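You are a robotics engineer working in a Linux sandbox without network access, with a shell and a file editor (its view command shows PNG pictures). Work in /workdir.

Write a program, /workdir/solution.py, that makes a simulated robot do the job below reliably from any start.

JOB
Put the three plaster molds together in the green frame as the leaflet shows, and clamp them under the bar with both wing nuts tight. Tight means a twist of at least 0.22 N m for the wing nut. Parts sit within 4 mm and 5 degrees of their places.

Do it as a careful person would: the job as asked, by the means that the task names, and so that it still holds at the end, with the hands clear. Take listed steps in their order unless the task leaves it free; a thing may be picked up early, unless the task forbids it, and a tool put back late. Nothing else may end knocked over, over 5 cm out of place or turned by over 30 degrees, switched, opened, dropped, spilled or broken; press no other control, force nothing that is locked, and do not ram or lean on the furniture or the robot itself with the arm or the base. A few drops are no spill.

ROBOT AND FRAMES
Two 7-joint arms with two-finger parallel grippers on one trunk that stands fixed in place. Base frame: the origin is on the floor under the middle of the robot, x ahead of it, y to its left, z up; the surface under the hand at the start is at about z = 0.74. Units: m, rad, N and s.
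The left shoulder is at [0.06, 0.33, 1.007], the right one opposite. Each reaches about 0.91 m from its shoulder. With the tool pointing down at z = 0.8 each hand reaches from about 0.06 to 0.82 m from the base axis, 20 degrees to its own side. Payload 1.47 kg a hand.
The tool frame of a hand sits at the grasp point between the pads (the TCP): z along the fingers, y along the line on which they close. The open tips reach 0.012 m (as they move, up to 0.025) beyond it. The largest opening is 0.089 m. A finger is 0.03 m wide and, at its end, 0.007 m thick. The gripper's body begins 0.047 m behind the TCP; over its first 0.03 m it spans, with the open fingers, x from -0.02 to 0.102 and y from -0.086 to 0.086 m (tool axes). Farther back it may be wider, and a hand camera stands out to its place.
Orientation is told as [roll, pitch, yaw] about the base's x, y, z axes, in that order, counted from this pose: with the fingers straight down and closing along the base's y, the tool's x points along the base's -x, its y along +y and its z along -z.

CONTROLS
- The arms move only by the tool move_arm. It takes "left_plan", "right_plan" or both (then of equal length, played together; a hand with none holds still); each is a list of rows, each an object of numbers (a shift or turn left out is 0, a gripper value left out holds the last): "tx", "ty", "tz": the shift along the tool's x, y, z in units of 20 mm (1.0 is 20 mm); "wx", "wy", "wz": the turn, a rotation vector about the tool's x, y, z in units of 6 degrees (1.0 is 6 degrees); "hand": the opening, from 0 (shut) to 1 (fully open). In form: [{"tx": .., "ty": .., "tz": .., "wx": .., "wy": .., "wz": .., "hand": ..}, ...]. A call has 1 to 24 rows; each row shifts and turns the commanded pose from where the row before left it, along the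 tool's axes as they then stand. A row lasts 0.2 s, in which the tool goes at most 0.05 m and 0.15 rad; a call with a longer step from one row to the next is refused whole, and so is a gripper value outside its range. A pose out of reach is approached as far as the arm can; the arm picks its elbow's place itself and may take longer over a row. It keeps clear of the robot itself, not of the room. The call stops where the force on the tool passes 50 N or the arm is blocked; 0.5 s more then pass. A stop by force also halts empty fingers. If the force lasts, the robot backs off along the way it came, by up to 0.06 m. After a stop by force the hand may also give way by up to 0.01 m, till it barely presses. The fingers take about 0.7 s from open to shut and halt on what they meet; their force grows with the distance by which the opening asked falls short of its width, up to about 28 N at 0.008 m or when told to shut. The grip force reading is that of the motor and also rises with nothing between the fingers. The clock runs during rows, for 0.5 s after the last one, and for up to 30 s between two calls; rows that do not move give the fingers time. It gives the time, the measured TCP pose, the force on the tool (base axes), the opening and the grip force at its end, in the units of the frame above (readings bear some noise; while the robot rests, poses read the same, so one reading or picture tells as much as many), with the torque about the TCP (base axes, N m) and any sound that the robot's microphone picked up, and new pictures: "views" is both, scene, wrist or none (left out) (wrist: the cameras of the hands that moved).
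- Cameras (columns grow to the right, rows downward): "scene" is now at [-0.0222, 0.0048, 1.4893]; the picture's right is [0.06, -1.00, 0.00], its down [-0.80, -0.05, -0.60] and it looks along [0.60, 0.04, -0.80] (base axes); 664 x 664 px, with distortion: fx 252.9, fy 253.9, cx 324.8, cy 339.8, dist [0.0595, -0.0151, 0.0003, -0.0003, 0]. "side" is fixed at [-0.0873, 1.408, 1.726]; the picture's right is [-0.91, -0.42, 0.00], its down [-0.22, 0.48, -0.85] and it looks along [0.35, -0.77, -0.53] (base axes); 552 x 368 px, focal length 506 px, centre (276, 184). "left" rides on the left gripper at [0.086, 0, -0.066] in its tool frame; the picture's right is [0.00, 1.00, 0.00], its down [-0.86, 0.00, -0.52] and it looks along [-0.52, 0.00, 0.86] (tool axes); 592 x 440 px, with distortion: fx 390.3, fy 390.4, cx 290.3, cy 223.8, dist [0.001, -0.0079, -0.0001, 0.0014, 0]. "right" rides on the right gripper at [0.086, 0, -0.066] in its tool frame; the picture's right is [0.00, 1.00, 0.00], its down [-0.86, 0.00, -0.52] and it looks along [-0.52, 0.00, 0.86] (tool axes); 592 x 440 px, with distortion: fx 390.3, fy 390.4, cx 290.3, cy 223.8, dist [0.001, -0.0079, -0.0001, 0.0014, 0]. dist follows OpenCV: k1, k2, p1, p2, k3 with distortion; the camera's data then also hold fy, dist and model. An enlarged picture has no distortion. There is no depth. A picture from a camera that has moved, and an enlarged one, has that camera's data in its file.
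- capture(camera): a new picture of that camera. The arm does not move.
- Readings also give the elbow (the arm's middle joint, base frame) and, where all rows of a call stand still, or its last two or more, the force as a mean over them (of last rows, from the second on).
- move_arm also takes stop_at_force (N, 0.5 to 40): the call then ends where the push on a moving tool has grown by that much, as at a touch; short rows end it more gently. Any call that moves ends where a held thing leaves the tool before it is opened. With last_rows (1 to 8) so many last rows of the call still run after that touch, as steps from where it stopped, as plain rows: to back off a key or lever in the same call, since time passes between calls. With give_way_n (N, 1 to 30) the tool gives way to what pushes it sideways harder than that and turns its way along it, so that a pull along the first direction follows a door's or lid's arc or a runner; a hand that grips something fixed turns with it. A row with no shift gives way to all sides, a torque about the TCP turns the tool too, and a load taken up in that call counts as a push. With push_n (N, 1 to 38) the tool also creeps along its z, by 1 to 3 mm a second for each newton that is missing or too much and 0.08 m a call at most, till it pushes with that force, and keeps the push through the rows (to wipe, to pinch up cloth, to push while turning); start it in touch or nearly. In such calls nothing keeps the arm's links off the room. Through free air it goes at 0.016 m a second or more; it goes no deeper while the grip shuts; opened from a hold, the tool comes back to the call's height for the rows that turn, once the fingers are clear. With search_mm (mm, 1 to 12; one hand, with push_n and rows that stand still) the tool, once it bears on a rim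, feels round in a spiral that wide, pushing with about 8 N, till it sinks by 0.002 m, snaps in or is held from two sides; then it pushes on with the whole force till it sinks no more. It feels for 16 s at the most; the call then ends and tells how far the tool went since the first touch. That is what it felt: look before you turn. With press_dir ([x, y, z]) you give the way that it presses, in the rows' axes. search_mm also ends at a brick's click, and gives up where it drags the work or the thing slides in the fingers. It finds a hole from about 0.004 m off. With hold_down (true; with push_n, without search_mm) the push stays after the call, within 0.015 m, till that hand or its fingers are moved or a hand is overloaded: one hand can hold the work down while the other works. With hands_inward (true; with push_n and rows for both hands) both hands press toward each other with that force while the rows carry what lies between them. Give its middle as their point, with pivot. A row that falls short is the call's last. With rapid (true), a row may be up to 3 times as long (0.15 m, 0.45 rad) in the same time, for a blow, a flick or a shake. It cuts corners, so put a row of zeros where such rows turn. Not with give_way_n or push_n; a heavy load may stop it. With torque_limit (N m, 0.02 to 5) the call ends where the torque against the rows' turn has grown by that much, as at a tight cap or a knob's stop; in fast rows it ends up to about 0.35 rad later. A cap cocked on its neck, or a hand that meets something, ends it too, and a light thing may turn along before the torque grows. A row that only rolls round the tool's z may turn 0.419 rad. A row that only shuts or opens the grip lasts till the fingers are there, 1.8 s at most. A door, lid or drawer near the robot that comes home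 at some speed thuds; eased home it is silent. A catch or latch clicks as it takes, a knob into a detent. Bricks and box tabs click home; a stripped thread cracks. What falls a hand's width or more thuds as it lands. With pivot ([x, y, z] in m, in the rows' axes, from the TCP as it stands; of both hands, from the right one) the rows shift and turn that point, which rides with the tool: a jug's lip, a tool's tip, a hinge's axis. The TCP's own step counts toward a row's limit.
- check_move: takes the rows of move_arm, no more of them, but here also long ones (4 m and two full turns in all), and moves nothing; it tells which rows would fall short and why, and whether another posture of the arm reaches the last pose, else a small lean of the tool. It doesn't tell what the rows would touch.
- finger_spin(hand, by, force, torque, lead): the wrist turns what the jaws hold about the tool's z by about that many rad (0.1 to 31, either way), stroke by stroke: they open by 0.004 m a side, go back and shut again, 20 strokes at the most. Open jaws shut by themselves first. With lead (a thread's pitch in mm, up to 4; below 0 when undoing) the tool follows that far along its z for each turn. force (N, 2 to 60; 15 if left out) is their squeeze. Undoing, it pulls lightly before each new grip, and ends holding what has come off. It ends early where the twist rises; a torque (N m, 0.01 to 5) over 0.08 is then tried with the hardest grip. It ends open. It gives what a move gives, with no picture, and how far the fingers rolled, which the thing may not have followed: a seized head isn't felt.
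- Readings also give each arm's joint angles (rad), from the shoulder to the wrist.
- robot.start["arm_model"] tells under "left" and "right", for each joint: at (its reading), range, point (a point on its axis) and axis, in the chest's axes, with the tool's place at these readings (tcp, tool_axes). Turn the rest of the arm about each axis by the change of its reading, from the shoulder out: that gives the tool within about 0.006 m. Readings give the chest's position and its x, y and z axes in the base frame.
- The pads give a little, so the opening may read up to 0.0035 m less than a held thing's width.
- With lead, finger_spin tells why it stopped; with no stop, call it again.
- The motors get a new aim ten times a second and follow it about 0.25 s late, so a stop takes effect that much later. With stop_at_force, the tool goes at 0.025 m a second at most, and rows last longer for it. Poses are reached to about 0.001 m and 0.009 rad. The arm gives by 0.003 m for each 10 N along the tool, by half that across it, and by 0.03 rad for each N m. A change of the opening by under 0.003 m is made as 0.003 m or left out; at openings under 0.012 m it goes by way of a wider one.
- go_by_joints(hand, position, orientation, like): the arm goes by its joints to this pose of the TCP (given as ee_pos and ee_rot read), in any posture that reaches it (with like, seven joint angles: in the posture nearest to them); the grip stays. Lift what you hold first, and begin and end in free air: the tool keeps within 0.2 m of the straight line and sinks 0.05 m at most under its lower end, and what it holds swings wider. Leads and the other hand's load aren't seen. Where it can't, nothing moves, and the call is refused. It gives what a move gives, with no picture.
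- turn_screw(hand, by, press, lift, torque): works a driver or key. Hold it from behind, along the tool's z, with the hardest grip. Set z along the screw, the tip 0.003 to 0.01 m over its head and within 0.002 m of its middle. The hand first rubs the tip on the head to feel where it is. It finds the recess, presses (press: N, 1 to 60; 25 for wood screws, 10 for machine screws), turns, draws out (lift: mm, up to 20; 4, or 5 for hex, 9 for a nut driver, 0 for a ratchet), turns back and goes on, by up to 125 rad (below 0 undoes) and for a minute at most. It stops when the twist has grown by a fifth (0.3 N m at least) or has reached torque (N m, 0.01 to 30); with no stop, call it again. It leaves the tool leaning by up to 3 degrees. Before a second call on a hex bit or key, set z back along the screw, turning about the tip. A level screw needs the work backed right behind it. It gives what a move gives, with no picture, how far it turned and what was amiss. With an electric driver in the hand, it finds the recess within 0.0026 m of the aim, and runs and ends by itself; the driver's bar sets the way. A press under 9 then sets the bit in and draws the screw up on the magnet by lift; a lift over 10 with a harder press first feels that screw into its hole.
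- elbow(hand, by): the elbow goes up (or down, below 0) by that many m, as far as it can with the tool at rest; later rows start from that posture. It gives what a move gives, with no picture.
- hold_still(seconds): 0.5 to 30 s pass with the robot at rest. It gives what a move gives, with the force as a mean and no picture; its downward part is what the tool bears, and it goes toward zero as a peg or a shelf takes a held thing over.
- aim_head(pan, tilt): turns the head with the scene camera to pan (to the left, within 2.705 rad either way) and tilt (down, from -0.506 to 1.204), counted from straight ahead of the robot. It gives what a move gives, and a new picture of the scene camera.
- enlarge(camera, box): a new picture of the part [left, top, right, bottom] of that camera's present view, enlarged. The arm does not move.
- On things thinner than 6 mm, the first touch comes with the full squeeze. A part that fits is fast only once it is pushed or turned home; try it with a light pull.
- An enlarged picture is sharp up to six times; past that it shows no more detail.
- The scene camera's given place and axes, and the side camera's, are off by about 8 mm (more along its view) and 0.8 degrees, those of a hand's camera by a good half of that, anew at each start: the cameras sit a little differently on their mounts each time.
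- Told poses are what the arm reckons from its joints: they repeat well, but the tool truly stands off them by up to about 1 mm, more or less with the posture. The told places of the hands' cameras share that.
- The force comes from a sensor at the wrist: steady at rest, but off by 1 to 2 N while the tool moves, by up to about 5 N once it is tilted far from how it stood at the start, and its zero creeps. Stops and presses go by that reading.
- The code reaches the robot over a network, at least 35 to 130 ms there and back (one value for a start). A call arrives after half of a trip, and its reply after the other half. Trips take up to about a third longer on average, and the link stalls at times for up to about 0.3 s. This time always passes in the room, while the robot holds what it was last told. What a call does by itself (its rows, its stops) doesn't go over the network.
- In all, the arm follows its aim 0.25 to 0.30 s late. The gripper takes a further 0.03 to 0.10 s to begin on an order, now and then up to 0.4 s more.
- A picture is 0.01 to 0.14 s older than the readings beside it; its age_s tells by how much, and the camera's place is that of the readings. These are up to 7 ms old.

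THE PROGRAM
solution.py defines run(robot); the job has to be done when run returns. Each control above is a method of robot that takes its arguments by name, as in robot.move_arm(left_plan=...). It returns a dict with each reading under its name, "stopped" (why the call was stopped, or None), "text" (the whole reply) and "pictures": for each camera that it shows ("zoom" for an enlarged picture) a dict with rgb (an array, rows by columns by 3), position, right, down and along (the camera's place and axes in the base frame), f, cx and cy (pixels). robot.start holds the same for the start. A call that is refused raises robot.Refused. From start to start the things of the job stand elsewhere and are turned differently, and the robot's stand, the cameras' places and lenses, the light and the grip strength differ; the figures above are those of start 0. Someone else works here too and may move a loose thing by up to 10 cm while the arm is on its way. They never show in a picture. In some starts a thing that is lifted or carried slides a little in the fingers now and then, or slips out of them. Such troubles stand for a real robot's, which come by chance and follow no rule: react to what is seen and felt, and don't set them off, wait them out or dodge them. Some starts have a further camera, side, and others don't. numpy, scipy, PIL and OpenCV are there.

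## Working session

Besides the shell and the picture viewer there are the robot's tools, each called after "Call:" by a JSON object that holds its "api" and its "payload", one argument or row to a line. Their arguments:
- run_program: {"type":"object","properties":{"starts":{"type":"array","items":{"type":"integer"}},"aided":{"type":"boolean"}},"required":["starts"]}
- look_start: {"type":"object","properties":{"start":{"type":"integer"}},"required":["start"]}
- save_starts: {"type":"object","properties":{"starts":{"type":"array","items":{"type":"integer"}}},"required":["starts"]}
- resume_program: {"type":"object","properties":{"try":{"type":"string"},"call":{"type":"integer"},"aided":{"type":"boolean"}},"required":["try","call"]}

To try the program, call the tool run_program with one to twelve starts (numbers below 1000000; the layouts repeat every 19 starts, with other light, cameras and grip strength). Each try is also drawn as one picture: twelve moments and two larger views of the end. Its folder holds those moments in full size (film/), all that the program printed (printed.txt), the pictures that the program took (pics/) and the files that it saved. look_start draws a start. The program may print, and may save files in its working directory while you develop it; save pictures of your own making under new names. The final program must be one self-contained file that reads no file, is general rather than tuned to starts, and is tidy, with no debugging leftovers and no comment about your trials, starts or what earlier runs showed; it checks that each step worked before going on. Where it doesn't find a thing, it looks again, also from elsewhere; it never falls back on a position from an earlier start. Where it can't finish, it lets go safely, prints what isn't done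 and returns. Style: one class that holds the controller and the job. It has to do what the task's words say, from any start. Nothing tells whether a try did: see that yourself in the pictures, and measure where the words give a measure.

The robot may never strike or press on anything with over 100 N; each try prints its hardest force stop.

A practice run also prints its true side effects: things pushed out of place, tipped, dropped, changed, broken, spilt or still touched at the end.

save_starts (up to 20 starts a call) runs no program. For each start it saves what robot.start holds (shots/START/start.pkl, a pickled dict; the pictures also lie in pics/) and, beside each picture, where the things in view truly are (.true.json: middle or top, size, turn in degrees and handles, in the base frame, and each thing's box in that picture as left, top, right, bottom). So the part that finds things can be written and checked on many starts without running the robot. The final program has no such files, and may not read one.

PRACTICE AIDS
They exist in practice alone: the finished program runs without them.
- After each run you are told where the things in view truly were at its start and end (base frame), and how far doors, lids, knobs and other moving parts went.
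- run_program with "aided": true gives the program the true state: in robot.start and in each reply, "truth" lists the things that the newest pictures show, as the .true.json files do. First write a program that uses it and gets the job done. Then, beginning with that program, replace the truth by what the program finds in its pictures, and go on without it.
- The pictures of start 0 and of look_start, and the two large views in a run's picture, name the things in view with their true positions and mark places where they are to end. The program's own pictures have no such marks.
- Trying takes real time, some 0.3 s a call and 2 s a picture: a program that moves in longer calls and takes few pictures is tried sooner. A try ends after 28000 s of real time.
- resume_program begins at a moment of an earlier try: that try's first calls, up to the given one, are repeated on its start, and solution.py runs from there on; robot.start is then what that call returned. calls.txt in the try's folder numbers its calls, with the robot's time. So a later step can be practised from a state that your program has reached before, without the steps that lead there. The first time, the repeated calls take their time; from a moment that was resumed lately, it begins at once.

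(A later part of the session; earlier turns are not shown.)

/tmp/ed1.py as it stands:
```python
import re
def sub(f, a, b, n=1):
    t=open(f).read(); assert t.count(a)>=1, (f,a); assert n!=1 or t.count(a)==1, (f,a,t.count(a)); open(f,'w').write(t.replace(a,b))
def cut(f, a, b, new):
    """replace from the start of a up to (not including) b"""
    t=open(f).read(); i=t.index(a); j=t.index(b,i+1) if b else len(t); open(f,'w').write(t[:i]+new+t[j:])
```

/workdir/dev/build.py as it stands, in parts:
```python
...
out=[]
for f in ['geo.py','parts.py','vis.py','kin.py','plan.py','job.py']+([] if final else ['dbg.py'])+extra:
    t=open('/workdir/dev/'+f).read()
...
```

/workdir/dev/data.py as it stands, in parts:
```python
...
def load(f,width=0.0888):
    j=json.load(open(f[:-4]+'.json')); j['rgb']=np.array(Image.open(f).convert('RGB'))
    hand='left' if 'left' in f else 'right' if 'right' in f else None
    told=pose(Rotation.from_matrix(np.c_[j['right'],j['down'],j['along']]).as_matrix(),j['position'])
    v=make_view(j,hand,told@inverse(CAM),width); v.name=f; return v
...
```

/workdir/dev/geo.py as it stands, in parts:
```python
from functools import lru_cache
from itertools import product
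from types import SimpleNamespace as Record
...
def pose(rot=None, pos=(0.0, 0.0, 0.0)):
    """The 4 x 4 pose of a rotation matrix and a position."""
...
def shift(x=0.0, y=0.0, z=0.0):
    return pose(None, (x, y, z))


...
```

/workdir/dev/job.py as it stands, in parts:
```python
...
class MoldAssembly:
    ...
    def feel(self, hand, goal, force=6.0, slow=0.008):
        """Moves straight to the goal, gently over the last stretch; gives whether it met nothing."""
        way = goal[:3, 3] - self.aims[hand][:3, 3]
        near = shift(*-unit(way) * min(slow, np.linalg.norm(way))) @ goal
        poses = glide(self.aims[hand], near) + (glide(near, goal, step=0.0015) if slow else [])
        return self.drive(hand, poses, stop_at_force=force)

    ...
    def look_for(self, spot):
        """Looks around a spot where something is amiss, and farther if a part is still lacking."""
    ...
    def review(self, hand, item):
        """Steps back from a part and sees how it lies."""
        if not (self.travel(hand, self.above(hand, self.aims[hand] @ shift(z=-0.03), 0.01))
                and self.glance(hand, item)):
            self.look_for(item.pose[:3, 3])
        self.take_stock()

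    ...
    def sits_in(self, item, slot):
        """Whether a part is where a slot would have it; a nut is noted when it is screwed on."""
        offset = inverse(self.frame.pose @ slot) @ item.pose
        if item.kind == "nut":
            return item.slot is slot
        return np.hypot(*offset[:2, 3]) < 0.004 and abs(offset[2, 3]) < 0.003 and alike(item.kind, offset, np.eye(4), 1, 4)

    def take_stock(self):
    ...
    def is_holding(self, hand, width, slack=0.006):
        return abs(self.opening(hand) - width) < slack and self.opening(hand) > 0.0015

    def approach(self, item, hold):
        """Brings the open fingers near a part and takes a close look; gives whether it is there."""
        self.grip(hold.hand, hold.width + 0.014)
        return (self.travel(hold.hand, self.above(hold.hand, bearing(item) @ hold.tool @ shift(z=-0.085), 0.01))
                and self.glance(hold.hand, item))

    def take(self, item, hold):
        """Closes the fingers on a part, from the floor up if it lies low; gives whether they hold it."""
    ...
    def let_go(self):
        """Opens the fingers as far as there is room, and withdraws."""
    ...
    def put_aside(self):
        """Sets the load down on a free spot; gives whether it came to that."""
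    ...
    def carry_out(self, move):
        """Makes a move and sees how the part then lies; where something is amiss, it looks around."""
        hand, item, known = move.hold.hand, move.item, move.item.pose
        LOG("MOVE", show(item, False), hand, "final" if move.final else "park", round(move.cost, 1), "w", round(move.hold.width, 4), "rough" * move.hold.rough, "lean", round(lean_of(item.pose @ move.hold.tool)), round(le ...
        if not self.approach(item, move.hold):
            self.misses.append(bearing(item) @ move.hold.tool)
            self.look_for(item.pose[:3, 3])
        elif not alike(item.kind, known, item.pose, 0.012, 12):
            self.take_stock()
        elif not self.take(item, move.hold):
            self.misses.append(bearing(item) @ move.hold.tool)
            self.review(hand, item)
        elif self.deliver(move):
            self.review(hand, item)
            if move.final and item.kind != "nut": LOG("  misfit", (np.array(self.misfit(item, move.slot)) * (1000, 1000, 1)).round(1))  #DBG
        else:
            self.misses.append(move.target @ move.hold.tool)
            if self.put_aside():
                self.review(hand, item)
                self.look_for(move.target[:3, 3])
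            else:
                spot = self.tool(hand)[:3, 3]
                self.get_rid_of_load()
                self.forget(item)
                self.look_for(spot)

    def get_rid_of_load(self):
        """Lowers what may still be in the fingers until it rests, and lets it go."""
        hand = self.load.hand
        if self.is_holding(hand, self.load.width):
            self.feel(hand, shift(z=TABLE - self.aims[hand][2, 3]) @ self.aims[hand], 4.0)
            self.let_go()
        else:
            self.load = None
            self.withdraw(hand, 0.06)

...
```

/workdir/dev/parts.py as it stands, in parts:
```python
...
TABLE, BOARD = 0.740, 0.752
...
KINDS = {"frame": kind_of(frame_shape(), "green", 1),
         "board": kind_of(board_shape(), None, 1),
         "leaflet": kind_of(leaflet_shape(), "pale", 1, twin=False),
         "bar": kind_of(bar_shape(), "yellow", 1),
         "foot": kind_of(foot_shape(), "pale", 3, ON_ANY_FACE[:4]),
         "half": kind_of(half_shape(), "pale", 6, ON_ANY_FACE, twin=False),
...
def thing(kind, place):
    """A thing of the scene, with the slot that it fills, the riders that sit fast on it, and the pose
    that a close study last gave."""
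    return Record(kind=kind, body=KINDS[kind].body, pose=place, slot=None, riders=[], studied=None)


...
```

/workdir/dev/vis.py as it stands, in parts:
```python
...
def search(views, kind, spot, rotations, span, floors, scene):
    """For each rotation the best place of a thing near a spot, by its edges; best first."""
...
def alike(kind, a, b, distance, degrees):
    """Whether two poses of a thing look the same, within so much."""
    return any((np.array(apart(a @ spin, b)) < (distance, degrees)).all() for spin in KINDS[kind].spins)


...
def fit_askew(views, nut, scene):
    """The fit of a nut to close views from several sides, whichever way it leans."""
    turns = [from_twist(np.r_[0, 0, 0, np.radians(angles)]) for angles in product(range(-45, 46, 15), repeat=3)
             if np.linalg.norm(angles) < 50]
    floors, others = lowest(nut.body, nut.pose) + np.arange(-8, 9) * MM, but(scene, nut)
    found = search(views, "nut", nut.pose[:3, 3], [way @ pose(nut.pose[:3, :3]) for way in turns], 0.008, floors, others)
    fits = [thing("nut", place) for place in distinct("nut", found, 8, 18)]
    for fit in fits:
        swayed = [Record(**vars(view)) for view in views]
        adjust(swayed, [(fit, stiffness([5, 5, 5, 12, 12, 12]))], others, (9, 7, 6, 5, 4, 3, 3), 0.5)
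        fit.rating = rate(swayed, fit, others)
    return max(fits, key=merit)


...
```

```bash
cd /workdir/dev; cat > /tmp/e.py <<'EOF'
exec(open('/tmp/ed1.py').read())
sub('geo.py', '''from functools import lru_cache
''', '''"""Sets three plaster molds in their frame and clamps them under the bar with two wing nuts.

The things are found by fitting edge models to the pictures of the hands' cameras. Each move is planned
over a relief of the scene, felt home with the force sensor, and checked in a new picture.
"""
from functools import lru_cache
''')
sub('parts.py', '''    """A thing of the scene, with the slot that it fills, the riders that sit fast on it, and the pose
    that a close study last gave."""
    return Record(kind=kind, body=KINDS[kind].body, pose=place, slot=None, riders=[], studied=None)
''', '''    """A thing of the scene, with the slot that it fills, the riders that sit fast on it, the pose that
    a close study last gave, and for a nut on its stud the hold that turns it and its level."""
    return Record(kind=kind, body=KINDS[kind].body, pose=place, slot=None, riders=[], studied=None,
                  hold=None, level=None)
''')
sub('vis.py', '''    found = search(views, "nut", nut.pose[:3, 3], [way @ pose(nut.pose[:3, :3]) for way in turns], 0.008, floors, others)
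''', '''    rotations = [way @ pose(nut.pose[:3, :3]) for way in turns]
    found = search(views, "nut", nut.pose[:3, 3], rotations, 0.008, floors, others)
''')
sub('job.py', '''        return np.hypot(*offset[:2, 3]) < 0.004 and abs(offset[2, 3]) < 0.003 and alike(item.kind, offset, np.eye(4), 1, 4)
''', '''        near = np.hypot(*offset[:2, 3]) < 0.004 and abs(offset[2, 3]) < 0.003
        return near and alike(item.kind, offset, np.eye(4), 1, 4)
''')
sub('job.py', '''        if not self.approach(item, move.hold):
            self.misses.append''', '''        if not self.approach(item, move.hold):
            print("A %s isn't seen where it was; looking for it." % item.kind)
            self.misses.append''')
sub('job.py', '''        elif not self.take(item, move.hold):
''', '''        elif not self.take(item, move.hold):
            print("A %s wasn't gripped; trying anew." % item.kind)
''')
sub('job.py', '''            if self.put_aside():
                self.review(hand, item)
                self.look_for(move.target[:3, 3])
            else:
''', '''            if self.put_aside():
                print("A %s didn't go to its place, and was put aside." % item.kind)
                self.review(hand, item)
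                self.look_for(move.target[:3, 3])
            else:
''')
sub('job.py', '''        hand = self.load.hand
        if self.is_holding(hand, self.load.width):
            self.feel(hand, shift(z=TABLE - self.aims[hand][2, 3]) @ self.aims[hand], 4.0)
            self.let_go()
        else:
''', '''        hand, kind = self.load.hand, self.load.item.kind
        if self.is_holding(hand, self.load.width):
            print("A %s is left where the hand stands." % kind)
            self.feel(hand, shift(z=TABLE - self.aims[hand][2, 3]) @ self.aims[hand], 4.0)
            self.let_go()
        else:
            print("A %s slipped out of the fingers." % kind)
''')
EOF
./py /tmp/e.py; python build.py final; awk 'length>120{print FILENAME": "FNR": "length}' ../solution.py; python /tmp/unused.py; cp ../solution.py /workdir/dev/final_backup_1.py; python build.py
```

```text
unused ['__init__']
undefined {'trouble'}
```

Call:
{"api": "run_program", "payload": {
  "starts": [62,63,64,65,66,68,71,73,75,76,77,78]
}}

```text
start 62: the program ran to its end; ended at 1304 s after 647 calls; force stops 0; side effects: none; picture: runs/032_start62/film.png
truly, at the start (base frame, m): mold foot middle [0.7, 0.406, 0.758], turned -63.0 degrees; mold half middle [0.599, 0.29, 0.785], turned -90.0 degrees; mold half middle [0.601, -0.19, 0.785], turned 90.0 degrees; mold collar middle [0.603, -0.312, 0.764], turned 27.0 degrees; mold foot middle [0.532, 0.374, 0.763], turned 100.0 degrees; mold half middle [0.499, 0.29, 0.785], turned -90.0 degrees; mold half middle [0.537, -0.165, 0.785], turned 88.0 degrees; mold collar middle [0.427, -0.375, 0.759], turned -19.0 degrees; mold foot middle [0.37, 0.446, 0.762], turned 115.0 degrees; mold half middle [0.414,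 0.309, 0.785], turned -5.0 degrees; mold half middle [0.346, -0.198, 0.785], turned -80.0 degrees; mold collar middle [0.385, -0.285, 0.764], turned -90.0 degrees; clamp bar middle [0.44, 0.05, 0.761], turned -90.0 degrees; wing nut middle [0.368, -0.055, 0.759], turned 68.0 degrees; wing nut middle [0.351, 0.04, 0.759], turned 94.0 degrees; mold board middle [0.5, 0.05, 0.746], turned -90.0 degrees
truly, at the end (base frame, m): mold foot middle [0.56, -0.038, 0.773], turned -90.0 degrees; mold half middle [0.581, 0.138, 0.813], turned -90.0 degrees; mold half middle [0.541, 0.051, 0.812], turned 90.0 degrees; mold collar middle [0.561, -0.038, 0.852], turned 91.0 degrees; mold foot middle [0.561, 0.05, 0.773], turned 90.0 degrees; mold half middle [0.581, 0.051, 0.812], turned -90.0 degrees; mold half middle [0.541, -0.038, 0.812], turned 90.0 degrees; mold collar middle [0.558, 0.138, 0.855], turned 91.0 degrees; mold foot middle [0.561, 0.138, 0.773], turned 90.0 degrees; mold half middle [0.54, 0.138, 0.813], turned 90.0 degrees; mold half middle [0.581, -0.038, 0.812], turned -90.0 degrees; mold collar middle [0.561, 0.051, 0.853], turned -90.0 degrees; clamp bar middle [0.56, 0.05, 0.875], turned -90.0 degrees; wing nut middle [0.559, -0.099, 0.894], turned -135.0 degrees; wing nut middle [0.56, 0.201, 0.898], turned -121.0 degrees
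Stopped, as a wing nut has jammed over the bar. Not done: tightening.

start 63: the program ran to its end; ended at 1382 s after 698 calls; force stops 0; side effects: none; picture: runs/032_start63/film.png
truly, at the start (base frame, m): mold foot middle [0.625, 0.395, 0.761], turned 57.0 degrees; mold half middle [0.601, 0.265, 0.785], turned 148.0 degrees; mold half middle [0.662, -0.218, 0.773], turned 137.0 degrees; mold collar middle [0.581, -0.32, 0.764], turned -33.0 degrees; mold foot middle [0.45, 0.385, 0.763], turned -90.0 degrees; mold half middle [0.449, 0.29, 0.785], turned -90.0 degrees; mold half middle [0.468, -0.16, 0.785], turned 96.0 degrees; mold collar middle [0.45, -0.285, 0.764], turned -90.0 degrees; mold foot middle [0.303, 0.429, 0.763], turned 169.0 degrees; mold half middle [0.303, 0.329, 0.785], turned 81.0 degrees; mold half middle [0.337, -0.193, 0.785], turned -107.0 degrees; mold collar middle [0.401, -0.381, 0.758], turned 175.0 degrees; clamp bar middle [0.39, 0.05, 0.761], turned -90.0 degrees; wing nut middle [0.338, 0.262, 0.759], turned 40.0 degrees; wing nut middle [0.32, -0.344, 0.753], turned -163.0 degrees; mold frame middle [0.51, 0.05, 0.821], turned -90.0 degrees
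truly, at the end (base frame, m): mold foot middle [0.512, 0.139, 0.773], turned 90.0 degrees; mold half middle [0.531, 0.138, 0.812], turned -90.0 degrees; mold half middle [0.493, 0.051, 0.812], turned 90.0 degrees; mold collar middle [0.511, -0.038, 0.852], turned 90.0 degrees; mold foot middle [0.512, 0.05, 0.773], turned -90.0 degrees; mold half middle [0.491, -0.038, 0.812], turned 90.0 degrees; mold half middle [0.532, 0.051, 0.812], turned -90.0 degrees; mold collar middle [0.513, 0.05, 0.852], turned -90.0 degrees; mold foot middle [0.511, -0.038, 0.773], turned -90.0 degrees; mold half middle [0.492, 0.139, 0.812], turned 90.0 degrees; mold half middle [0.531, -0.038, 0.812], turned -90.0 degrees; mold collar middle [0.511, 0.139, 0.852], turned 90.0 degrees; clamp bar middle [0.512, 0.051, 0.873], turned -90.0 degrees; wing nut middle [0.511, 0.2, 0.894], turned -137.0 degrees; wing nut middle [0.511, -0.1, 0.894], turned -143.0 degrees
A foot wasn't gripped; trying anew.
The molds are together and clamped.

start 64: the program ran to its end; ended at 1580 s after 769 calls; force stops 0; side effects: none; picture: runs/032_start64/film.png
truly, at the start (base frame, m): mold foot middle [0.595, 0.277, 0.763], turned 22.0 degrees; mold half middle [0.549, 0.19, 0.785], turned -90.0 degrees; mold half middle [0.605, -0.283, 0.785], turned 16.0 degrees; mold collar middle [0.601, -0.426, 0.762], turned 166.0 degrees; mold foot middle [0.45, 0.285, 0.763], turned -90.0 degrees; mold half middle [0.449, 0.19, 0.785], turned -90.0 degrees; mold half middle [0.476, -0.296, 0.785], turned 52.0 degrees; mold collar middle [0.49, -0.457, 0.759], turned -88.0 degrees; mold foot middle [0.352, 0.35, 0.761], turned 173.0 degrees; mold half middle [0.311, 0.236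, 0.785], turned -132.0 degrees; mold half middle [0.345, -0.269, 0.785], turned 12.0 degrees; mold collar middle [0.335, -0.385, 0.764], turned -90.0 degrees; clamp bar middle [0.39, -0.05, 0.761], turned -90.0 degrees; wing nut middle [0.327, -0.096, 0.759], turned 4.0 degrees; wing nut middle [0.335, -0.171, 0.759], turned 116.0 degrees; mold frame middle [0.51, -0.05, 0.821], turned -90.0 degrees
truly, at the end (base frame, m): mold foot middle [0.509, -0.05, 0.773], turned -90.0 degrees; mold half middle [0.529, 0.037, 0.812], turned -90.0 degrees; mold half middle [0.529, -0.137, 0.812], turned -90.0 degrees; mold collar middle [0.509, -0.138, 0.852], turned -90.0 degrees; mold foot middle [0.509, 0.038, 0.773], turned -90.0 degrees; mold half middle [0.489, 0.037, 0.812], turned 90.0 degrees; mold half middle [0.53, -0.05, 0.812], turned -90.0 degrees; mold collar middle [0.51, -0.05, 0.852], turned -90.0 degrees; mold foot middle [0.508, -0.138, 0.773], turned -90.0 degrees; mold half middle [0.49, -0.05, 0.812], turned 90.0 degrees; mold half middle [0.489, -0.137, 0.812], turned 90.0 degrees; mold collar middle [0.509, 0.037, 0.852], turned 90.0 degrees; clamp bar middle [0.508, -0.05, 0.873], turned -90.0 degrees; wing nut middle [0.508, -0.2, 0.894], turned 24.0 degrees; wing nut middle [0.509, 0.1, 0.894], turned 34.0 degrees
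A half didn't go to its place, and was put aside.
A nut didn't go to its place, and was put aside.
The molds are together and clamped.

start 65: the program ran to its end; ended at 1412 s after 678 calls; force stops 0; side effects: none; picture: runs/032_start65/film.png
truly, at the start (base frame, m): mold foot middle [0.682, 0.434, 0.758], turned -179.0 degrees; mold half middle [0.647, 0.315, 0.785], turned -146.0 degrees; mold half middle [0.626, -0.127, 0.785], turned -79.0 degrees; mold collar middle [0.614, -0.311, 0.759], turned -91.0 degrees; mold foot middle [0.5, 0.435, 0.763], turned -90.0 degrees; mold half middle [0.517, 0.321, 0.785], turned -148.0 degrees; mold half middle [0.342, -0.098, 0.785], turned -92.0 degrees; mold collar middle [0.516, -0.299, 0.761], turned 92.0 degrees; mold foot middle [0.366, 0.5, 0.761], turned 165.0 degrees; mold half middle [0.384, 0.393, 0.785], turned 93.0 degrees; mold half middle [0.411, -0.122, 0.785], turned -129.0 degrees; mold collar middle [0.385, -0.235, 0.764], turned -90.0 degrees; clamp bar middle [0.44, 0.1, 0.761], turned -90.0 degrees; wing nut middle [0.334, 0.098, 0.757], turned -172.0 degrees; wing nut middle [0.351, 0.263, 0.759], turned 120.0 degrees; mold board middle [0.5, 0.1, 0.746], turned -90.0 degrees
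truly, at the end (base frame, m): mold foot middle [0.56, 0.012, 0.773], turned 90.0 degrees; mold half middle [0.581, 0.101, 0.812], turned -90.0 degrees; mold half middle [0.581, 0.012, 0.812], turned -90.0 degrees; mold collar middle [0.561, 0.102, 0.852], turned -90.0 degrees; mold foot middle [0.56, 0.101, 0.773], turned -90.0 degrees; mold half middle [0.541, 0.101, 0.812], turned 90.0 degrees; mold half middle [0.541, 0.013, 0.812], turned 90.0 degrees; mold collar middle [0.561, 0.189, 0.852], turned -90.0 degrees; mold foot middle [0.56, 0.189, 0.773], turned 90.0 degrees; mold half middle [0.541, 0.188, 0.812], turned 90.0 degrees; mold half middle [0.581, 0.189, 0.812], turned -90.0 degrees; mold collar middle [0.561, 0.013, 0.852], turned -90.0 degrees; clamp bar middle [0.56, 0.101, 0.873], turned 90.0 degrees; wing nut middle [0.56, -0.049, 0.894], turned -85.0 degrees; wing nut middle [0.56, 0.251, 0.894], turned -151.0 degrees
A foot wasn't gripped; trying anew.
A nut slipped out of the fingers.
The molds are together and clamped.

start 66: the program ran to its end; ended at 1503 s after 734 calls; force stops 0; side effects: none; picture: runs/032_start66/film.png
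truly, at the start (base frame, m): mold foot middle [0.622, 0.39, 0.762], turned 139.0 degrees; mold half middle [0.584, 0.276, 0.785], turned -111.0 degrees; mold half middle [0.551, -0.19, 0.785], turned 90.0 degrees; mold collar middle [0.598, -0.367, 0.759], turned -178.0 degrees; mold foot middle [0.45, 0.385, 0.763], turned -90.0 degrees; mold half middle [0.421, 0.264, 0.785], turned -88.0 degrees; mold half middle [0.316, -0.108, 0.785], turned -41.0 degrees; mold collar middle [0.505, -0.381, 0.752], turned -77.0 degrees; mold foot middle [0.338, 0.434, 0.763], turned -83.0 degrees; mold half middle [0.349, 0.29, 0.785], turned -90.0 degrees; mold half middle [0.351, -0.19, 0.785], turned 90.0 degrees; mold collar middle [0.387, -0.255, 0.764], turned 89.0 degrees; clamp bar middle [0.39, 0.05, 0.761], turned -90.0 degrees; wing nut middle [0.319, 0.201, 0.759], turned -17.0 degrees; wing nut middle [0.279, 0.065, 0.751], turned 129.0 degrees; mold frame middle [0.51, 0.05, 0.821], turned -90.0 degrees
truly, at the end (base frame, m): mold foot middle [0.509, 0.138, 0.773], turned -90.0 degrees; mold half middle [0.53, 0.138, 0.812], turned -90.0 degrees; mold half middle [0.49, 0.05, 0.812], turned 90.0 degrees; mold collar middle [0.51, 0.05, 0.852], turned -90.0 degrees; mold foot middle [0.51, 0.05, 0.773], turned -90.0 degrees; mold half middle [0.53, 0.05, 0.812], turned -90.0 degrees; mold half middle [0.53, -0.038, 0.812], turned -90.0 degrees; mold collar middle [0.509, 0.138, 0.852], turned -89.0 degrees; mold foot middle [0.51, -0.038, 0.773], turned -90.0 degrees; mold half middle [0.489, 0.138, 0.812], turned 91.0 degrees; mold half middle [0.491, -0.038, 0.812], turned 90.0 degrees; mold collar middle [0.51, -0.037, 0.852], turned 90.0 degrees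; clamp bar middle [0.509, 0.051, 0.873], turned -90.0 degrees; wing nut middle [0.509, 0.2, 0.894], turned 42.0 degrees; wing nut middle [0.509, -0.1, 0.894], turned -143.0 degrees
A collar slipped out of the fingers.
A nut wasn't gripped; trying anew.
A nut slipped out of the fingers.
The molds are together and clamped.

start 68: the program ran to its end; ended at 1311 s after 643 calls; force stops 0; side effects: none; picture: runs/032_start68/film.png
truly, at the start (base frame, m): mold foot middle [0.515, 0.335, 0.763], turned -90.0 degrees; mold half middle [0.543, 0.219, 0.785], turned 142.0 degrees; mold half middle [0.551, -0.223, 0.785], turned 67.0 degrees; mold collar middle [0.538, -0.337, 0.764], turned 0.0 degrees; mold foot middle [0.4, 0.335, 0.763], turned -90.0 degrees; mold half middle [0.393, 0.242, 0.785], turned -154.0 degrees; mold half middle [0.433, -0.231, 0.785], turned -175.0 degrees; mold collar middle [0.385, -0.352, 0.764], turned 1.0 degrees; mold foot middle [0.266, 0.295, 0.763], turned -173.0 degrees; mold half middle [0.268, 0.193, 0.785], turned 71.0 degrees; mold half middle [0.3, -0.23, 0.785], turned 168.0 degrees; mold collar middle [0.303, -0.383, 0.764], turned 6.0 degrees; clamp bar middle [0.34, 0.0, 0.761], turned -90.0 degrees; wing nut middle [0.254, 0.075, 0.759], turned 43.0 degrees; wing nut middle [0.268, -0.088, 0.759], turned -136.0 degrees; mold frame middle [0.46, 0.0, 0.821], turned -90.0 degrees
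truly, at the end (base frame, m): mold foot middle [0.461, 0.0, 0.773], turned -90.0 degrees; mold half middle [0.442, 0.0, 0.812], turned 90.0 degrees; mold half middle [0.482, 0.088, 0.812], turned -90.0 degrees; mold collar middle [0.463, -0.087, 0.852], turned -90.0 degrees; mold foot middle [0.461, 0.088, 0.773], turned -90.0 degrees; mold half middle [0.442, 0.088, 0.812], turned 90.0 degrees; mold half middle [0.482, -0.088, 0.812], turned -90.0 degrees; mold collar middle [0.462, 0.0, 0.852], turned -90.0 degrees; mold foot middle [0.461, -0.088, 0.773], turned 90.0 degrees; mold half middle [0.482, 0.0, 0.812], turned -90.0 degrees; mold half middle [0.442, -0.087, 0.812], turned 90.0 degrees; mold collar middle [0.462, 0.088, 0.852], turned -90.0 degrees; clamp bar middle [0.461, 0.001, 0.873], turned -90.0 degrees; wing nut middle [0.461, -0.15, 0.894], turned -148.0 degrees; wing nut middle [0.461, 0.15, 0.894], turned 32.0 degrees
The molds are together and clamped.

start 71: the program ran to its end; ended at 1395 s after 671 calls; force stops 0; side effects: none; picture: runs/032_start71/film.png
truly, at the start (base frame, m): mold foot middle [0.687, 0.377, 0.759], turned 155.0 degrees; mold half middle [0.624, 0.266, 0.785], turned 113.0 degrees; mold half middle [0.641, -0.166, 0.785], turned 86.0 degrees; mold collar middle [0.581, -0.272, 0.764], turned -180.0 degrees; mold foot middle [0.5, 0.385, 0.763], turned -90.0 degrees; mold half middle [0.499, 0.29, 0.785], turned -90.0 degrees; mold half middle [0.501, -0.19, 0.785], turned 90.0 degrees; mold collar middle [0.5, -0.285, 0.764], turned -90.0 degrees; mold foot middle [0.376, 0.432, 0.763], turned -91.0 degrees; mold half middle [0.386, 0.29, 0.785], turned 109.0 degrees; mold half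 middle [0.353, 0.078, 0.785], turned 20.0 degrees; mold collar middle [0.435, -0.372, 0.758], turned 73.0 degrees; clamp bar middle [0.44, 0.05, 0.761], turned -90.0 degrees; wing nut middle [0.342, 0.193, 0.759], turned 116.0 degrees; wing nut middle [0.439, -0.172, 0.759], turned -137.0 degrees; mold board middle [0.5, 0.05, 0.746], turned -90.0 degrees
truly, at the end (base frame, m): mold foot middle [0.561, -0.036, 0.773], turned 90.0 degrees; mold half middle [0.542, 0.139, 0.812], turned 90.0 degrees; mold half middle [0.542, 0.052, 0.812], turned 90.0 degrees; mold collar middle [0.562, 0.052, 0.852], turned 90.0 degrees; mold foot middle [0.561, 0.051, 0.773], turned -90.0 degrees; mold half middle [0.581, 0.14, 0.812], turned -90.0 degrees; mold half middle [0.582, -0.036, 0.812], turned -90.0 degrees; mold collar middle [0.562, -0.036, 0.852], turned -90.0 degrees; mold foot middle [0.561, 0.139, 0.773], turned -90.0 degrees; mold half middle [0.542, -0.036, 0.812], turned 90.0 degrees; mold half middle [0.582, 0.052, 0.812], turned -90.0 degrees; mold collar middle [0.561, 0.139, 0.852], turned -90.0 degrees; clamp bar middle [0.562, 0.052, 0.873], turned -90.0 degrees; wing nut middle [0.561, -0.099, 0.894], turned -148.0 degrees; wing nut middle [0.561, 0.201, 0.894], turned -135.0 degrees
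A half isn't seen where it was; looking for it.
The molds are together and clamped.

start 73: the program ran to its end; ended at 1414 s after 677 calls; force stops 0; side effects: none; picture: runs/032_start73/film.png
truly, at the start (base frame, m): mold foot middle [0.565, 0.335, 0.763], turned -90.0 degrees; mold half middle [0.688, 0.28, 0.762], turned -69.0 degrees; mold half middle [0.515, -0.214, 0.785], turned -11.0 degrees; mold collar middle [0.548, -0.371, 0.764], turned 156.0 degrees; mold foot middle [0.45, 0.335, 0.763], turned -90.0 degrees; mold half middle [0.479, 0.219, 0.785], turned 88.0 degrees; mold half middle [0.451, -0.24, 0.785], turned 90.0 degrees; mold collar middle [0.395, -0.428, 0.759], turned 133.0 degrees; mold foot middle [0.335, 0.38, 0.763], turned 0.0 degrees; mold half middle [0.356, 0.239, 0.785], turned 63.0 degrees; mold half middle [0.299, -0.131, 0.785], turned 19.0 degrees; mold collar middle [0.335, -0.335, 0.764], turned -90.0 degrees; clamp bar middle [0.39, 0.0, 0.761], turned -90.0 degrees; wing nut middle [0.331, 0.147, 0.759], turned -22.0 degrees; wing nut middle [0.305, -0.002, 0.759], turned 131.0 degrees; mold frame middle [0.51, 0.0, 0.821], turned -90.0 degrees
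truly, at the end (base frame, m): mold foot middle [0.51, 0.0, 0.773], turned -90.0 degrees; mold half middle [0.49, -0.088, 0.812], turned 90.0 degrees; mold half middle [0.491, 0.0, 0.812], turned 90.0 degrees; mold collar middle [0.51, -0.088, 0.852], turned -90.0 degrees; mold foot middle [0.51, 0.087, 0.773], turned -90.0 degrees; mold half middle [0.53, 0.0, 0.812], turned -90.0 degrees; mold half middle [0.529, 0.088, 0.812], turned -90.0 degrees; mold collar middle [0.511, 0.001, 0.852], turned 90.0 degrees; mold foot middle [0.51, -0.088, 0.773], turned 90.0 degrees; mold half middle [0.49, 0.087, 0.812], turned 90.0 degrees; mold half middle [0.53, -0.088, 0.812], turned -90.0 degrees; mold collar middle [0.509, 0.087, 0.852], turned 90.0 degrees; clamp bar middle [0.509, -0.001, 0.873], turned -90.0 degrees; wing nut middle [0.509, 0.15, 0.894], turned 31.0 degrees; wing nut middle [0.51, -0.15, 0.894], turned -137.0 degrees
A foot wasn't gripped; trying anew.
The molds are together and clamped.

start 75: the program ran to its end; ended at 1615 s after 758 calls; force stops 0; side effects: none; picture: runs/032_start75/film.png
truly, at the start (base frame, m): mold foot middle [0.679, 0.332, 0.76], turned -89.0 degrees; mold half middle [0.697, 0.26, 0.773], turned -6.0 degrees; mold half middle [0.717, -0.264, 0.773], turned 102.0 degrees; mold collar middle [0.391, -0.433, 0.752], turned 91.0 degrees; mold foot middle [0.5, 0.335, 0.763], turned -90.0 degrees; mold half middle [0.472, 0.246, 0.785], turned -89.0 degrees; mold half middle [0.369, -0.19, 0.785], turned 120.0 degrees; mold collar middle [0.403, -0.288, 0.764], turned 91.0 degrees; mold foot middle [0.362, 0.366, 0.763], turned 0.0 degrees; mold half middle [0.351, 0.248, 0.785], turned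 -176.0 degrees; mold half middle [0.366, -0.106, 0.785], turned 61.0 degrees; mold collar middle [0.632, -0.302, 0.764], turned -166.0 degrees; clamp bar middle [0.44, 0.0, 0.761], turned -90.0 degrees; wing nut middle [0.361, 0.133, 0.759], turned -10.0 degrees; wing nut middle [0.348, 0.037, 0.759], turned -23.0 degrees; mold board middle [0.5, 0.0, 0.746], turned -90.0 degrees
truly, at the end (base frame, m): mold foot middle [0.559, -0.089, 0.773], turned -90.0 degrees; mold half middle [0.54, 0.0, 0.812], turned 90.0 degrees; mold half middle [0.539, -0.088, 0.812], turned 89.0 degrees; mold collar middle [0.559, 0.087, 0.852], turned -90.0 degrees; mold foot middle [0.559, 0.0, 0.773], turned -90.0 degrees; mold half middle [0.579, 0.087, 0.812], turned -90.0 degrees; mold half middle [0.579, -0.089, 0.812], turned -91.0 degrees; mold collar middle [0.56, 0.0, 0.852], turned 90.0 degrees; mold foot middle [0.56, 0.087, 0.773], turned -90.0 degrees; mold half middle [0.54, 0.087, 0.812], turned 90.0 degrees; mold half middle [0.58, 0.0, 0.812], turned -90.0 degrees; mold collar middle [0.56, -0.089, 0.852], turned 89.0 degrees; clamp bar middle [0.56, 0.0, 0.873], turned -90.0 degrees; wing nut middle [0.558, -0.15, 0.894], turned -156.0 degrees; wing nut middle [0.559, 0.15, 0.894], turned -138.0 degrees
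A nut didn't go to its place, and was put aside.
A nut didn't go to its place, and was put aside.
A nut didn't go to its place, and was put aside.
The molds are together and clamped.

start 76: the program ran to its end; ended at 1265 s after 624 calls; force stops 0; side effects: none; picture: runs/032_start76/film.png
truly, at the start (base frame, m): mold foot middle [0.739, 0.375, 0.759], turned 30.0 degrees; mold half middle [0.649, 0.29, 0.785], turned -90.0 degrees; mold half middle [0.75, -0.23, 0.773], turned -66.0 degrees; mold collar middle [0.576, -0.374, 0.759], turned -175.0 degrees; mold foot middle [0.492, 0.284, 0.763], turned 29.0 degrees; mold half middle [0.579, 0.287, 0.785], turned -120.0 degrees; mold half middle [0.559, -0.169, 0.785], turned -31.0 degrees; mold collar middle [0.677, -0.349, 0.761], turned 90.0 degrees; mold foot middle [0.426, 0.423, 0.763], turned 14.0 degrees; mold half middle [0.399, 0.156, 0.785], turned -146.0 degrees; mold half middle [0.41, -0.177, 0.785], turned -123.0 degrees; mold collar middle [0.432, -0.351, 0.761], turned -96.0 degrees; clamp bar middle [0.49, 0.05, 0.761], turned -90.0 degrees; wing nut middle [0.363, 0.246, 0.751], turned 128.0 degrees; wing nut middle [0.42, -0.06, 0.763], turned -90.0 degrees; mold board middle [0.55, 0.05, 0.746], turned -90.0 degrees
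truly, at the end (base frame, m): mold foot middle [0.611, -0.038, 0.773], turned 90.0 degrees; mold half middle [0.632, 0.137, 0.812], turned -90.0 degrees; mold half middle [0.593, 0.137, 0.812], turned 90.0 degrees; mold collar middle [0.612, -0.038, 0.852], turned 90.0 degrees; mold foot middle [0.612, 0.05, 0.773], turned 90.0 degrees; mold half middle [0.632, 0.05, 0.812], turned -90.0 degrees; mold half middle [0.591, -0.037, 0.812], turned 90.0 degrees; mold collar middle [0.613, 0.137, 0.852], turned 90.0 degrees; mold foot middle [0.612, 0.137, 0.773], turned 90.0 degrees; mold half middle [0.593, 0.05, 0.812], turned 90.0 degrees; mold half middle [0.631, -0.038, 0.812], turned -90.0 degrees; mold collar middle [0.612, 0.05, 0.852], turned 90.0 degrees; clamp bar middle [0.612, 0.05, 0.873], turned -90.0 degrees; wing nut middle [0.611, 0.2, 0.894], turned -139.0 degrees; wing nut middle [0.611, -0.1, 0.894], turned 45.0 degrees
A half wasn't gripped; trying anew.
The molds are together and clamped.

start 77: the program ran to its end; ended at 1219 s after 595 calls; force stops 0; side effects: none; picture: runs/032_start77/film.png
truly, at the start (base frame, m): mold foot middle [0.565, 0.285, 0.763], turned -90.0 degrees; mold half middle [0.55, 0.194, 0.785], turned -131.0 degrees; mold half middle [0.643, -0.308, 0.773], turned 0.0 degrees; mold collar middle [0.591, -0.473, 0.759], turned -12.0 degrees; mold foot middle [0.45, 0.285, 0.763], turned -90.0 degrees; mold half middle [0.449, 0.19, 0.785], turned -90.0 degrees; mold half middle [0.43, -0.269, 0.785], turned -174.0 degrees; mold collar middle [0.485, -0.385, 0.764], turned -94.0 degrees; mold foot middle [0.321, 0.322, 0.763], turned -108.0 degrees; mold half middle [0.351, 0.205,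 0.785], turned 99.0 degrees; mold half middle [0.295, -0.216, 0.785], turned -35.0 degrees; mold collar middle [0.38, -0.45, 0.762], turned 168.0 degrees; clamp bar middle [0.39, -0.05, 0.761], turned -90.0 degrees; wing nut middle [0.264, 0.167, 0.751], turned 113.0 degrees; wing nut middle [0.319, -0.079, 0.759], turned -172.0 degrees; mold board middle [0.45, -0.05, 0.746], turned -90.0 degrees
truly, at the end (base frame, m): mold foot middle [0.51, -0.05, 0.773], turned -90.0 degrees; mold half middle [0.531, 0.038, 0.812], turned -90.0 degrees; mold half middle [0.529, -0.139, 0.812], turned -90.0 degrees; mold collar middle [0.51, -0.05, 0.852], turned 89.0 degrees; mold foot middle [0.511, 0.038, 0.773], turned -90.0 degrees; mold half middle [0.49, -0.05, 0.812], turned 89.0 degrees; mold half middle [0.53, -0.05, 0.812], turned -90.0 degrees; mold collar middle [0.508, -0.139, 0.852], turned -90.0 degrees; mold foot middle [0.508, -0.138, 0.773], turned 90.0 degrees; mold half middle [0.491, 0.039, 0.812], turned 90.0 degrees; mold half middle [0.489, -0.139, 0.812], turned 90.0 degrees; mold collar middle [0.511, 0.039, 0.852], turned -91.0 degrees; clamp bar middle [0.509, -0.051, 0.873], turned -91.0 degrees; wing nut middle [0.509, -0.2, 0.894], turned -100.0 degrees; wing nut middle [0.51, 0.1, 0.894], turned -168.0 degrees
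The molds are together and clamped.

start 78: the program ran to its end; ended at 1365 s after 656 calls; force stops 0; side effects: none; picture: runs/032_start78/film.png
truly, at the start (base frame, m): mold foot middle [0.59, 0.358, 0.757], turned 178.0 degrees; mold half middle [0.476, 0.284, 0.785], turned 14.0 degrees; mold half middle [0.497, -0.18, 0.785], turned -175.0 degrees; mold collar middle [0.506, -0.36, 0.761], turned 160.0 degrees; mold foot middle [0.4, 0.385, 0.763], turned -90.0 degrees; mold half middle [0.39, 0.286, 0.785], turned 109.0 degrees; mold half middle [0.413, -0.19, 0.785], turned 102.0 degrees; mold collar middle [0.391, -0.367, 0.752], turned 90.0 degrees; mold foot middle [0.283, 0.354, 0.763], turned -111.0 degrees; mold half middle [0.264, 0.243, 0.785], turned -68.0 degrees; mold half middle [0.301, -0.19, 0.785], turned 90.0 degrees; mold collar middle [0.348, -0.282, 0.764], turned -115.0 degrees; clamp bar middle [0.34, 0.05, 0.761], turned -90.0 degrees; wing nut middle [0.237, -0.101, 0.757], turned -44.0 degrees; wing nut middle [0.277, 0.003, 0.759], turned 47.0 degrees; mold frame middle [0.46, 0.05, 0.821], turned -90.0 degrees
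truly, at the end (base frame, m): mold foot middle [0.46, 0.139, 0.773], turned 90.0 degrees; mold half middle [0.48, 0.139, 0.812], turned -90.0 degrees; mold half middle [0.48, 0.05, 0.812], turned -90.0 degrees; mold collar middle [0.461, -0.037, 0.852], turned -90.0 degrees; mold foot middle [0.46, 0.05, 0.773], turned -90.0 degrees; mold half middle [0.441, 0.139, 0.812], turned 90.0 degrees; mold half middle [0.48, -0.038, 0.812], turned -90.0 degrees; mold collar middle [0.46, 0.139, 0.852], turned -90.0 degrees; mold foot middle [0.46, -0.038, 0.773], turned 90.0 degrees; mold half middle [0.44, -0.038, 0.812], turned 90.0 degrees; mold half middle [0.441, 0.05, 0.812], turned 90.0 degrees; mold collar middle [0.46, 0.05, 0.852], turned 90.0 degrees; clamp bar middle [0.46, 0.051, 0.873], turned -90.0 degrees; wing nut middle [0.46, 0.2, 0.894], turned 38.0 degrees; wing nut middle [0.459, -0.1, 0.894], turned -134.0 degrees
The molds are together and clamped.
```

```bash
cd /workdir/dev; awk '/MOVE collar/{f=1} /MOVE nut/{f=0} f' ../runs/032_start62/log.txt | grep -v "depths" | cut -c1-180; awk '/MOVE half.*to \[0.5[48][0-9]* +0.13/{f=1;print;next} /MOVE/{f=0} f' ../runs/032_start62/log.txt | grep -v "depths" | cut -c1-180
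```

```text
MOVE collar [603.4, -310.8, 764.0] yaw 26.4 tilt 0.0 right final 0.6 w 0.052  lean 0 0 to [ 0.562 -0.038  0.853] t 440.5
  glance  collar [603.2, -310.9, 764.0] yaw 26.5 tilt 0.0 e0.97 c0.76 l0.43 moved [-0.2 -0.  -0.   0.  -0.   0.1] dz -0.4
  saved g032
  width 0.052 0.052 [0.5 0.5 0.4]
  frame 0.42 0.66 frame [560.7, 51.0, 752.0] yaw -90.1 tilt 0.0
  glance held collar [562.1, -37.2, 865.6] yaw 90.1 tilt 0.7 e0.97 c0.98 l0.35 moved [ 0.4  0.5 -0.4  0.1  0.5  0.2] dz -0.6
  saved g033
  poised [-0.3  0.3  0.3 -0.2  0.1  0. ]
  stop stopped in row 11 (right hand): force [ 0.2 -0.5  0.6] [ 0.08  0.06 -0.01]
  height [-0.2  0.6 -0.6 -0.1  0.4  0.2]
  frame 0.6 0.6 frame [561.0, 51.1, 752.0] yaw -90.1 tilt 0.0
  glance  collar [561.7, -37.3, 853.0] yaw 90.2 tilt 0.0 e0.98 c0.45 l0.43 moved [ 1.  -0.   0.6  0.1 -0.4 -0.1] dz -0.6
  saved g034
  misfit [0.9 0.  0.2]
MOVE collar [386.4, -284.9, 764.0] yaw 89.9 tilt 0.0 right final 1.3 w 0.052  lean 0 0 to [0.561 0.051 0.853] t 480.2
  glance  collar [385.3, -284.4, 764.0] yaw 90.0 tilt 0.0 e0.98 c0.53 l0.43 moved [-1.2  0.5  0.   0.   0.   0.1] dz -0.2
  saved g035
  width 0.052 0.052 [-0.2 -0.  -0.2]
  frame 0.7 0.7 frame [560.8, 50.9, 752.0] yaw -90.1 tilt 0.0
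  glance held collar [561.2, 51.6, 866.2] yaw 90.1 tilt 0.5 e0.97 c0.68 l0.35 moved [-0.6  0.3 -0.1  0.1  0.6 -0.1] dz -0.0
  saved g036
  poised [ 0.4 -0.2 -0.9 -0.2 -0.  -0.2]
  stop stopped in row 11 (right hand): force [-0.1 -0.7  0.5] [0.1  0.04 0.  ]
  height [ 0.4  0.1 -0.3  0.   0.3 -0.1]
  frame 0.64 0.64 frame [561.0, 50.8, 752.0] yaw -90.2 tilt 0.0
  glance  collar [562.0, 51.0, 853.0] yaw 90.0 tilt 0.0 e0.98 c0.39 l0.43 moved [ 0.9  0.1  0.3 -0.  -0.3 -0.2] dz -1.0
  saved g037
  misfit [1.  0.  0.2]
MOVE collar [426.8, -374.4, 758.8] yaw 160.6 tilt 8.1 right final 2.2 w 0.052  lean 8 15 to [0.561 0.139 0.853] t 512.5
  glance  collar [427.0, -373.6, 758.7] yaw 160.6 tilt 8.1 e0.96 c0.99 l0.49 moved [ 0.3  0.8 -0.1 -0.  -0.2  0. ] dz -0.9
  saved g038
  width 0.052 0.052 [ 0.2  0.2 -0.2]
  frame 0.5 0.6 frame [559.5, 51.1, 752.0] yaw -90.1 tilt 0.0
  glance held collar [564.0, 139.6, 867.1] yaw -90.1 tilt 0.2 e0.95 c0.43 l0.40 moved [ 2.9  0.9 -0.   0.2  0.3  0.1] dz 0.4
  saved g039
  poised [-0.1  0.2 -0.6 -0.4  0.1  0. ]
  stop stopped in row 9 (right hand): force [-0.1 -0.7  1.2] [ 0.03 -0.09  0.  ]
  height [ 0.5  0.2  2.9 -0.  -0.3 -0.2]
  off 6.1 0.75
  height [ 0.8  0.5  1.   0.3 -0.7  0. ]
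  off 6.6 0.69
  frame 0.59 0.59 frame [559.4, 51.4, 752.0] yaw -90.1 tilt 0.0
  glance  collar [557.5, 139.8, 855.9] yaw -89.7 tilt 3.9 e0.98 c0.38 l0.49 moved [-4.   0.3  1.6 -0.4 -3.2  0.3] dz -1.6
  saved g040
  misfit [2.  2.9 3.9]
MOVE bar [440.7, 51.3, 761.0] yaw -90.1 tilt 0.0 left final 0.8 w 0.044  lean 0 0 to [0.559 0.051 0.874] t 551.2
  frame 0.36 0.62 frame [561.3, 50.9, 752.0] yaw -90.2 tilt 0.0
  glance  bar [441.4, 50.5, 761.0] yaw -90.1 tilt 0.0 e0.99 c0.87 l0.79 moved [ 0.7 -0.8 -0.  -0.  -0.  -0. ] dz 0.6
  saved g041
  width 0.044 0.044 [-0.2  0.3 -0.9]
  frame 0.65 0.65 frame [561.8, 50.9, 752.0] yaw -90.3 tilt 0.0
  glance held bar [562.1, 51.0, 910.2] yaw -90.0 tilt 0.5 e0.98 c0.55 l0.32 moved [ 1.  -0.6  0.   0.2 -0.  -0.2] dz 0.5
  saved g042
  poised [ 0.3  0.1  0.2  0.2 -0.  -0.3]
  stop stopped in row 10 (left hand): force [ 0.   0.1 -0.1] [0.03 0.04 0.02]
  height [ 0.1 -0.2  1.8  0.1 -0.4 -0. ]
  frame 0.75 0.75 frame [561.6, 50.7, 752.0] yaw -90.1 tilt 0.0
  glance  bar [561.5, 51.8, 876.4] yaw -90.3 tilt 3.5 e0.98 c0.82 l0.78 moved [-0.5  1.1  0.6  0.3 -3.   0. ] dz -0.3
  saved g043
  misfit [1.  2.4 3.5]
STUDY 3 nut [351.8, 40.9, 759.2] yaw 94.1 tilt 119.0 -> nut [351.7, 40.4, 760.1] yaw 94.0 tilt 119.2 0.83 t 614.7
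  glance study nut [351.7, 40.4, 760.1] yaw 94.0 tilt 119.2 e0 c0 l0
  saved g044
  glance study nut [351.7, 40.4, 760.1] yaw 94.0 tilt 119.2 e0 c0 l0
  saved g045
  glance study nut [351.7, 40.4, 760.1] yaw 94.0 tilt 119.2 e0 c0 l0
  saved g046
MOVE half [601.3, 291.4, 785.0] yaw -90.2 tilt 0.0 left final 0.7 w 0.052  lean 0 0 to [0.584 0.138 0.812] t 215.5
  frame 0.77 0.77 frame [561.2, 50.9, 752.0] yaw -90.1 tilt 0.0
  glance  half [600.7, 290.8, 785.0] yaw -90.1 tilt 0.0 e0.89 c0.99 l0.62 moved [-0.6 -0.7 -0.  -0.   0.   0.1] dz 0.7
  saved g011
  width 0.052 0.052 [ 0.2  0.1 -0.1]
  frame 0.72 0.72 frame [561.3, 50.8, 752.0] yaw -90.0 tilt 0.0
  glance held half [579.0, 138.0, 827.0] yaw -90.5 tilt 0.2 e0.91 c0.99 l0.20 moved [-0.8  0.2  0.  -0.  -0.1 -0. ] dz 0.9
  saved g012
  poised [-0.2  0.5  0.5 -0.  -0.1  0.1]
  stop stopped in row 11 (left hand): force [ 0.2 -0.1  0.6] [0.06 0.1  0.01]
  height [-0.2  0.4  0.2  0.1 -0.1 -0. ]
  frame 0.63 0.63 frame [561.7, 50.5, 752.0] yaw -90.0 tilt 0.0
  glance  half [582.8, 138.7, 812.0] yaw -90.1 tilt 0.0 e0.87 c1.00 l0.62 moved [ 0.3 -0.  -1.   0.   0.1 -0.1] dz 1.0
  saved g013
  misfit [0.3 0.  0.1]
MOVE half [414.5, 310.6, 785.0] yaw -5.1 tilt 0.0 left final 0.9 w 0.052  lean 0 0 to [0.541 0.139 0.812] t 313.4
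  frame 1.0 1.0 frame [562.1, 50.5, 752.0] yaw -90.1 tilt 0.0
  glance  half [415.0, 311.0, 785.0] yaw -5.2 tilt 0.0 e0.87 c0.88 l0.61 moved [ 0.5  0.3  0.   0.  -0.  -0.1] dz 1.2
  saved g020
  width 0.052 0.052 [ 0.4 -0.5 -0.7]
  frame 0.59 0.59 frame [562.1, 50.1, 752.0] yaw -90.1 tilt 0.0
  glance held half [537.0, 138.6, 888.2] yaw 89.5 tilt 0.4 e0.95 c0.99 l0.56 moved [ 0.9 -0.3  0.2  0.1 -0.3 -0.2] dz 1.4
  saved g021
  frame 0.68 0.68 frame [561.8, 50.0, 752.0] yaw -90.2 tilt 0.0
  glance held half [537.6, 138.6, 824.2] yaw 89.8 tilt 0.5 e0.88 c0.98 l0.27 moved [ 0.1  0.3  0.  -0.  -0.3 -0. ] dz 0.6
  saved g022
  poised [ 0.2 -0.5  0.3  0.2  0.  -0.1]
  stop stopped in row 10 (left hand): force [ 0.1 -0.2  0. ] [0.02 0.04 0.01]
  height [ 0.1 -0.4  0.4  0.2 -0.3 -0.1]
  frame 0.61 0.61 frame [561.7, 49.8, 752.0] yaw -90.3 tilt 0.0
  glance  half [540.6, 137.8, 812.0] yaw 89.8 tilt 0.0 e0.84 c0.99 l0.43 moved [-0.3  0.  -0.5 -0.2  0.3  0. ] dz 1.4
  saved g023
  misfit [0.6 0.  0.1]
```

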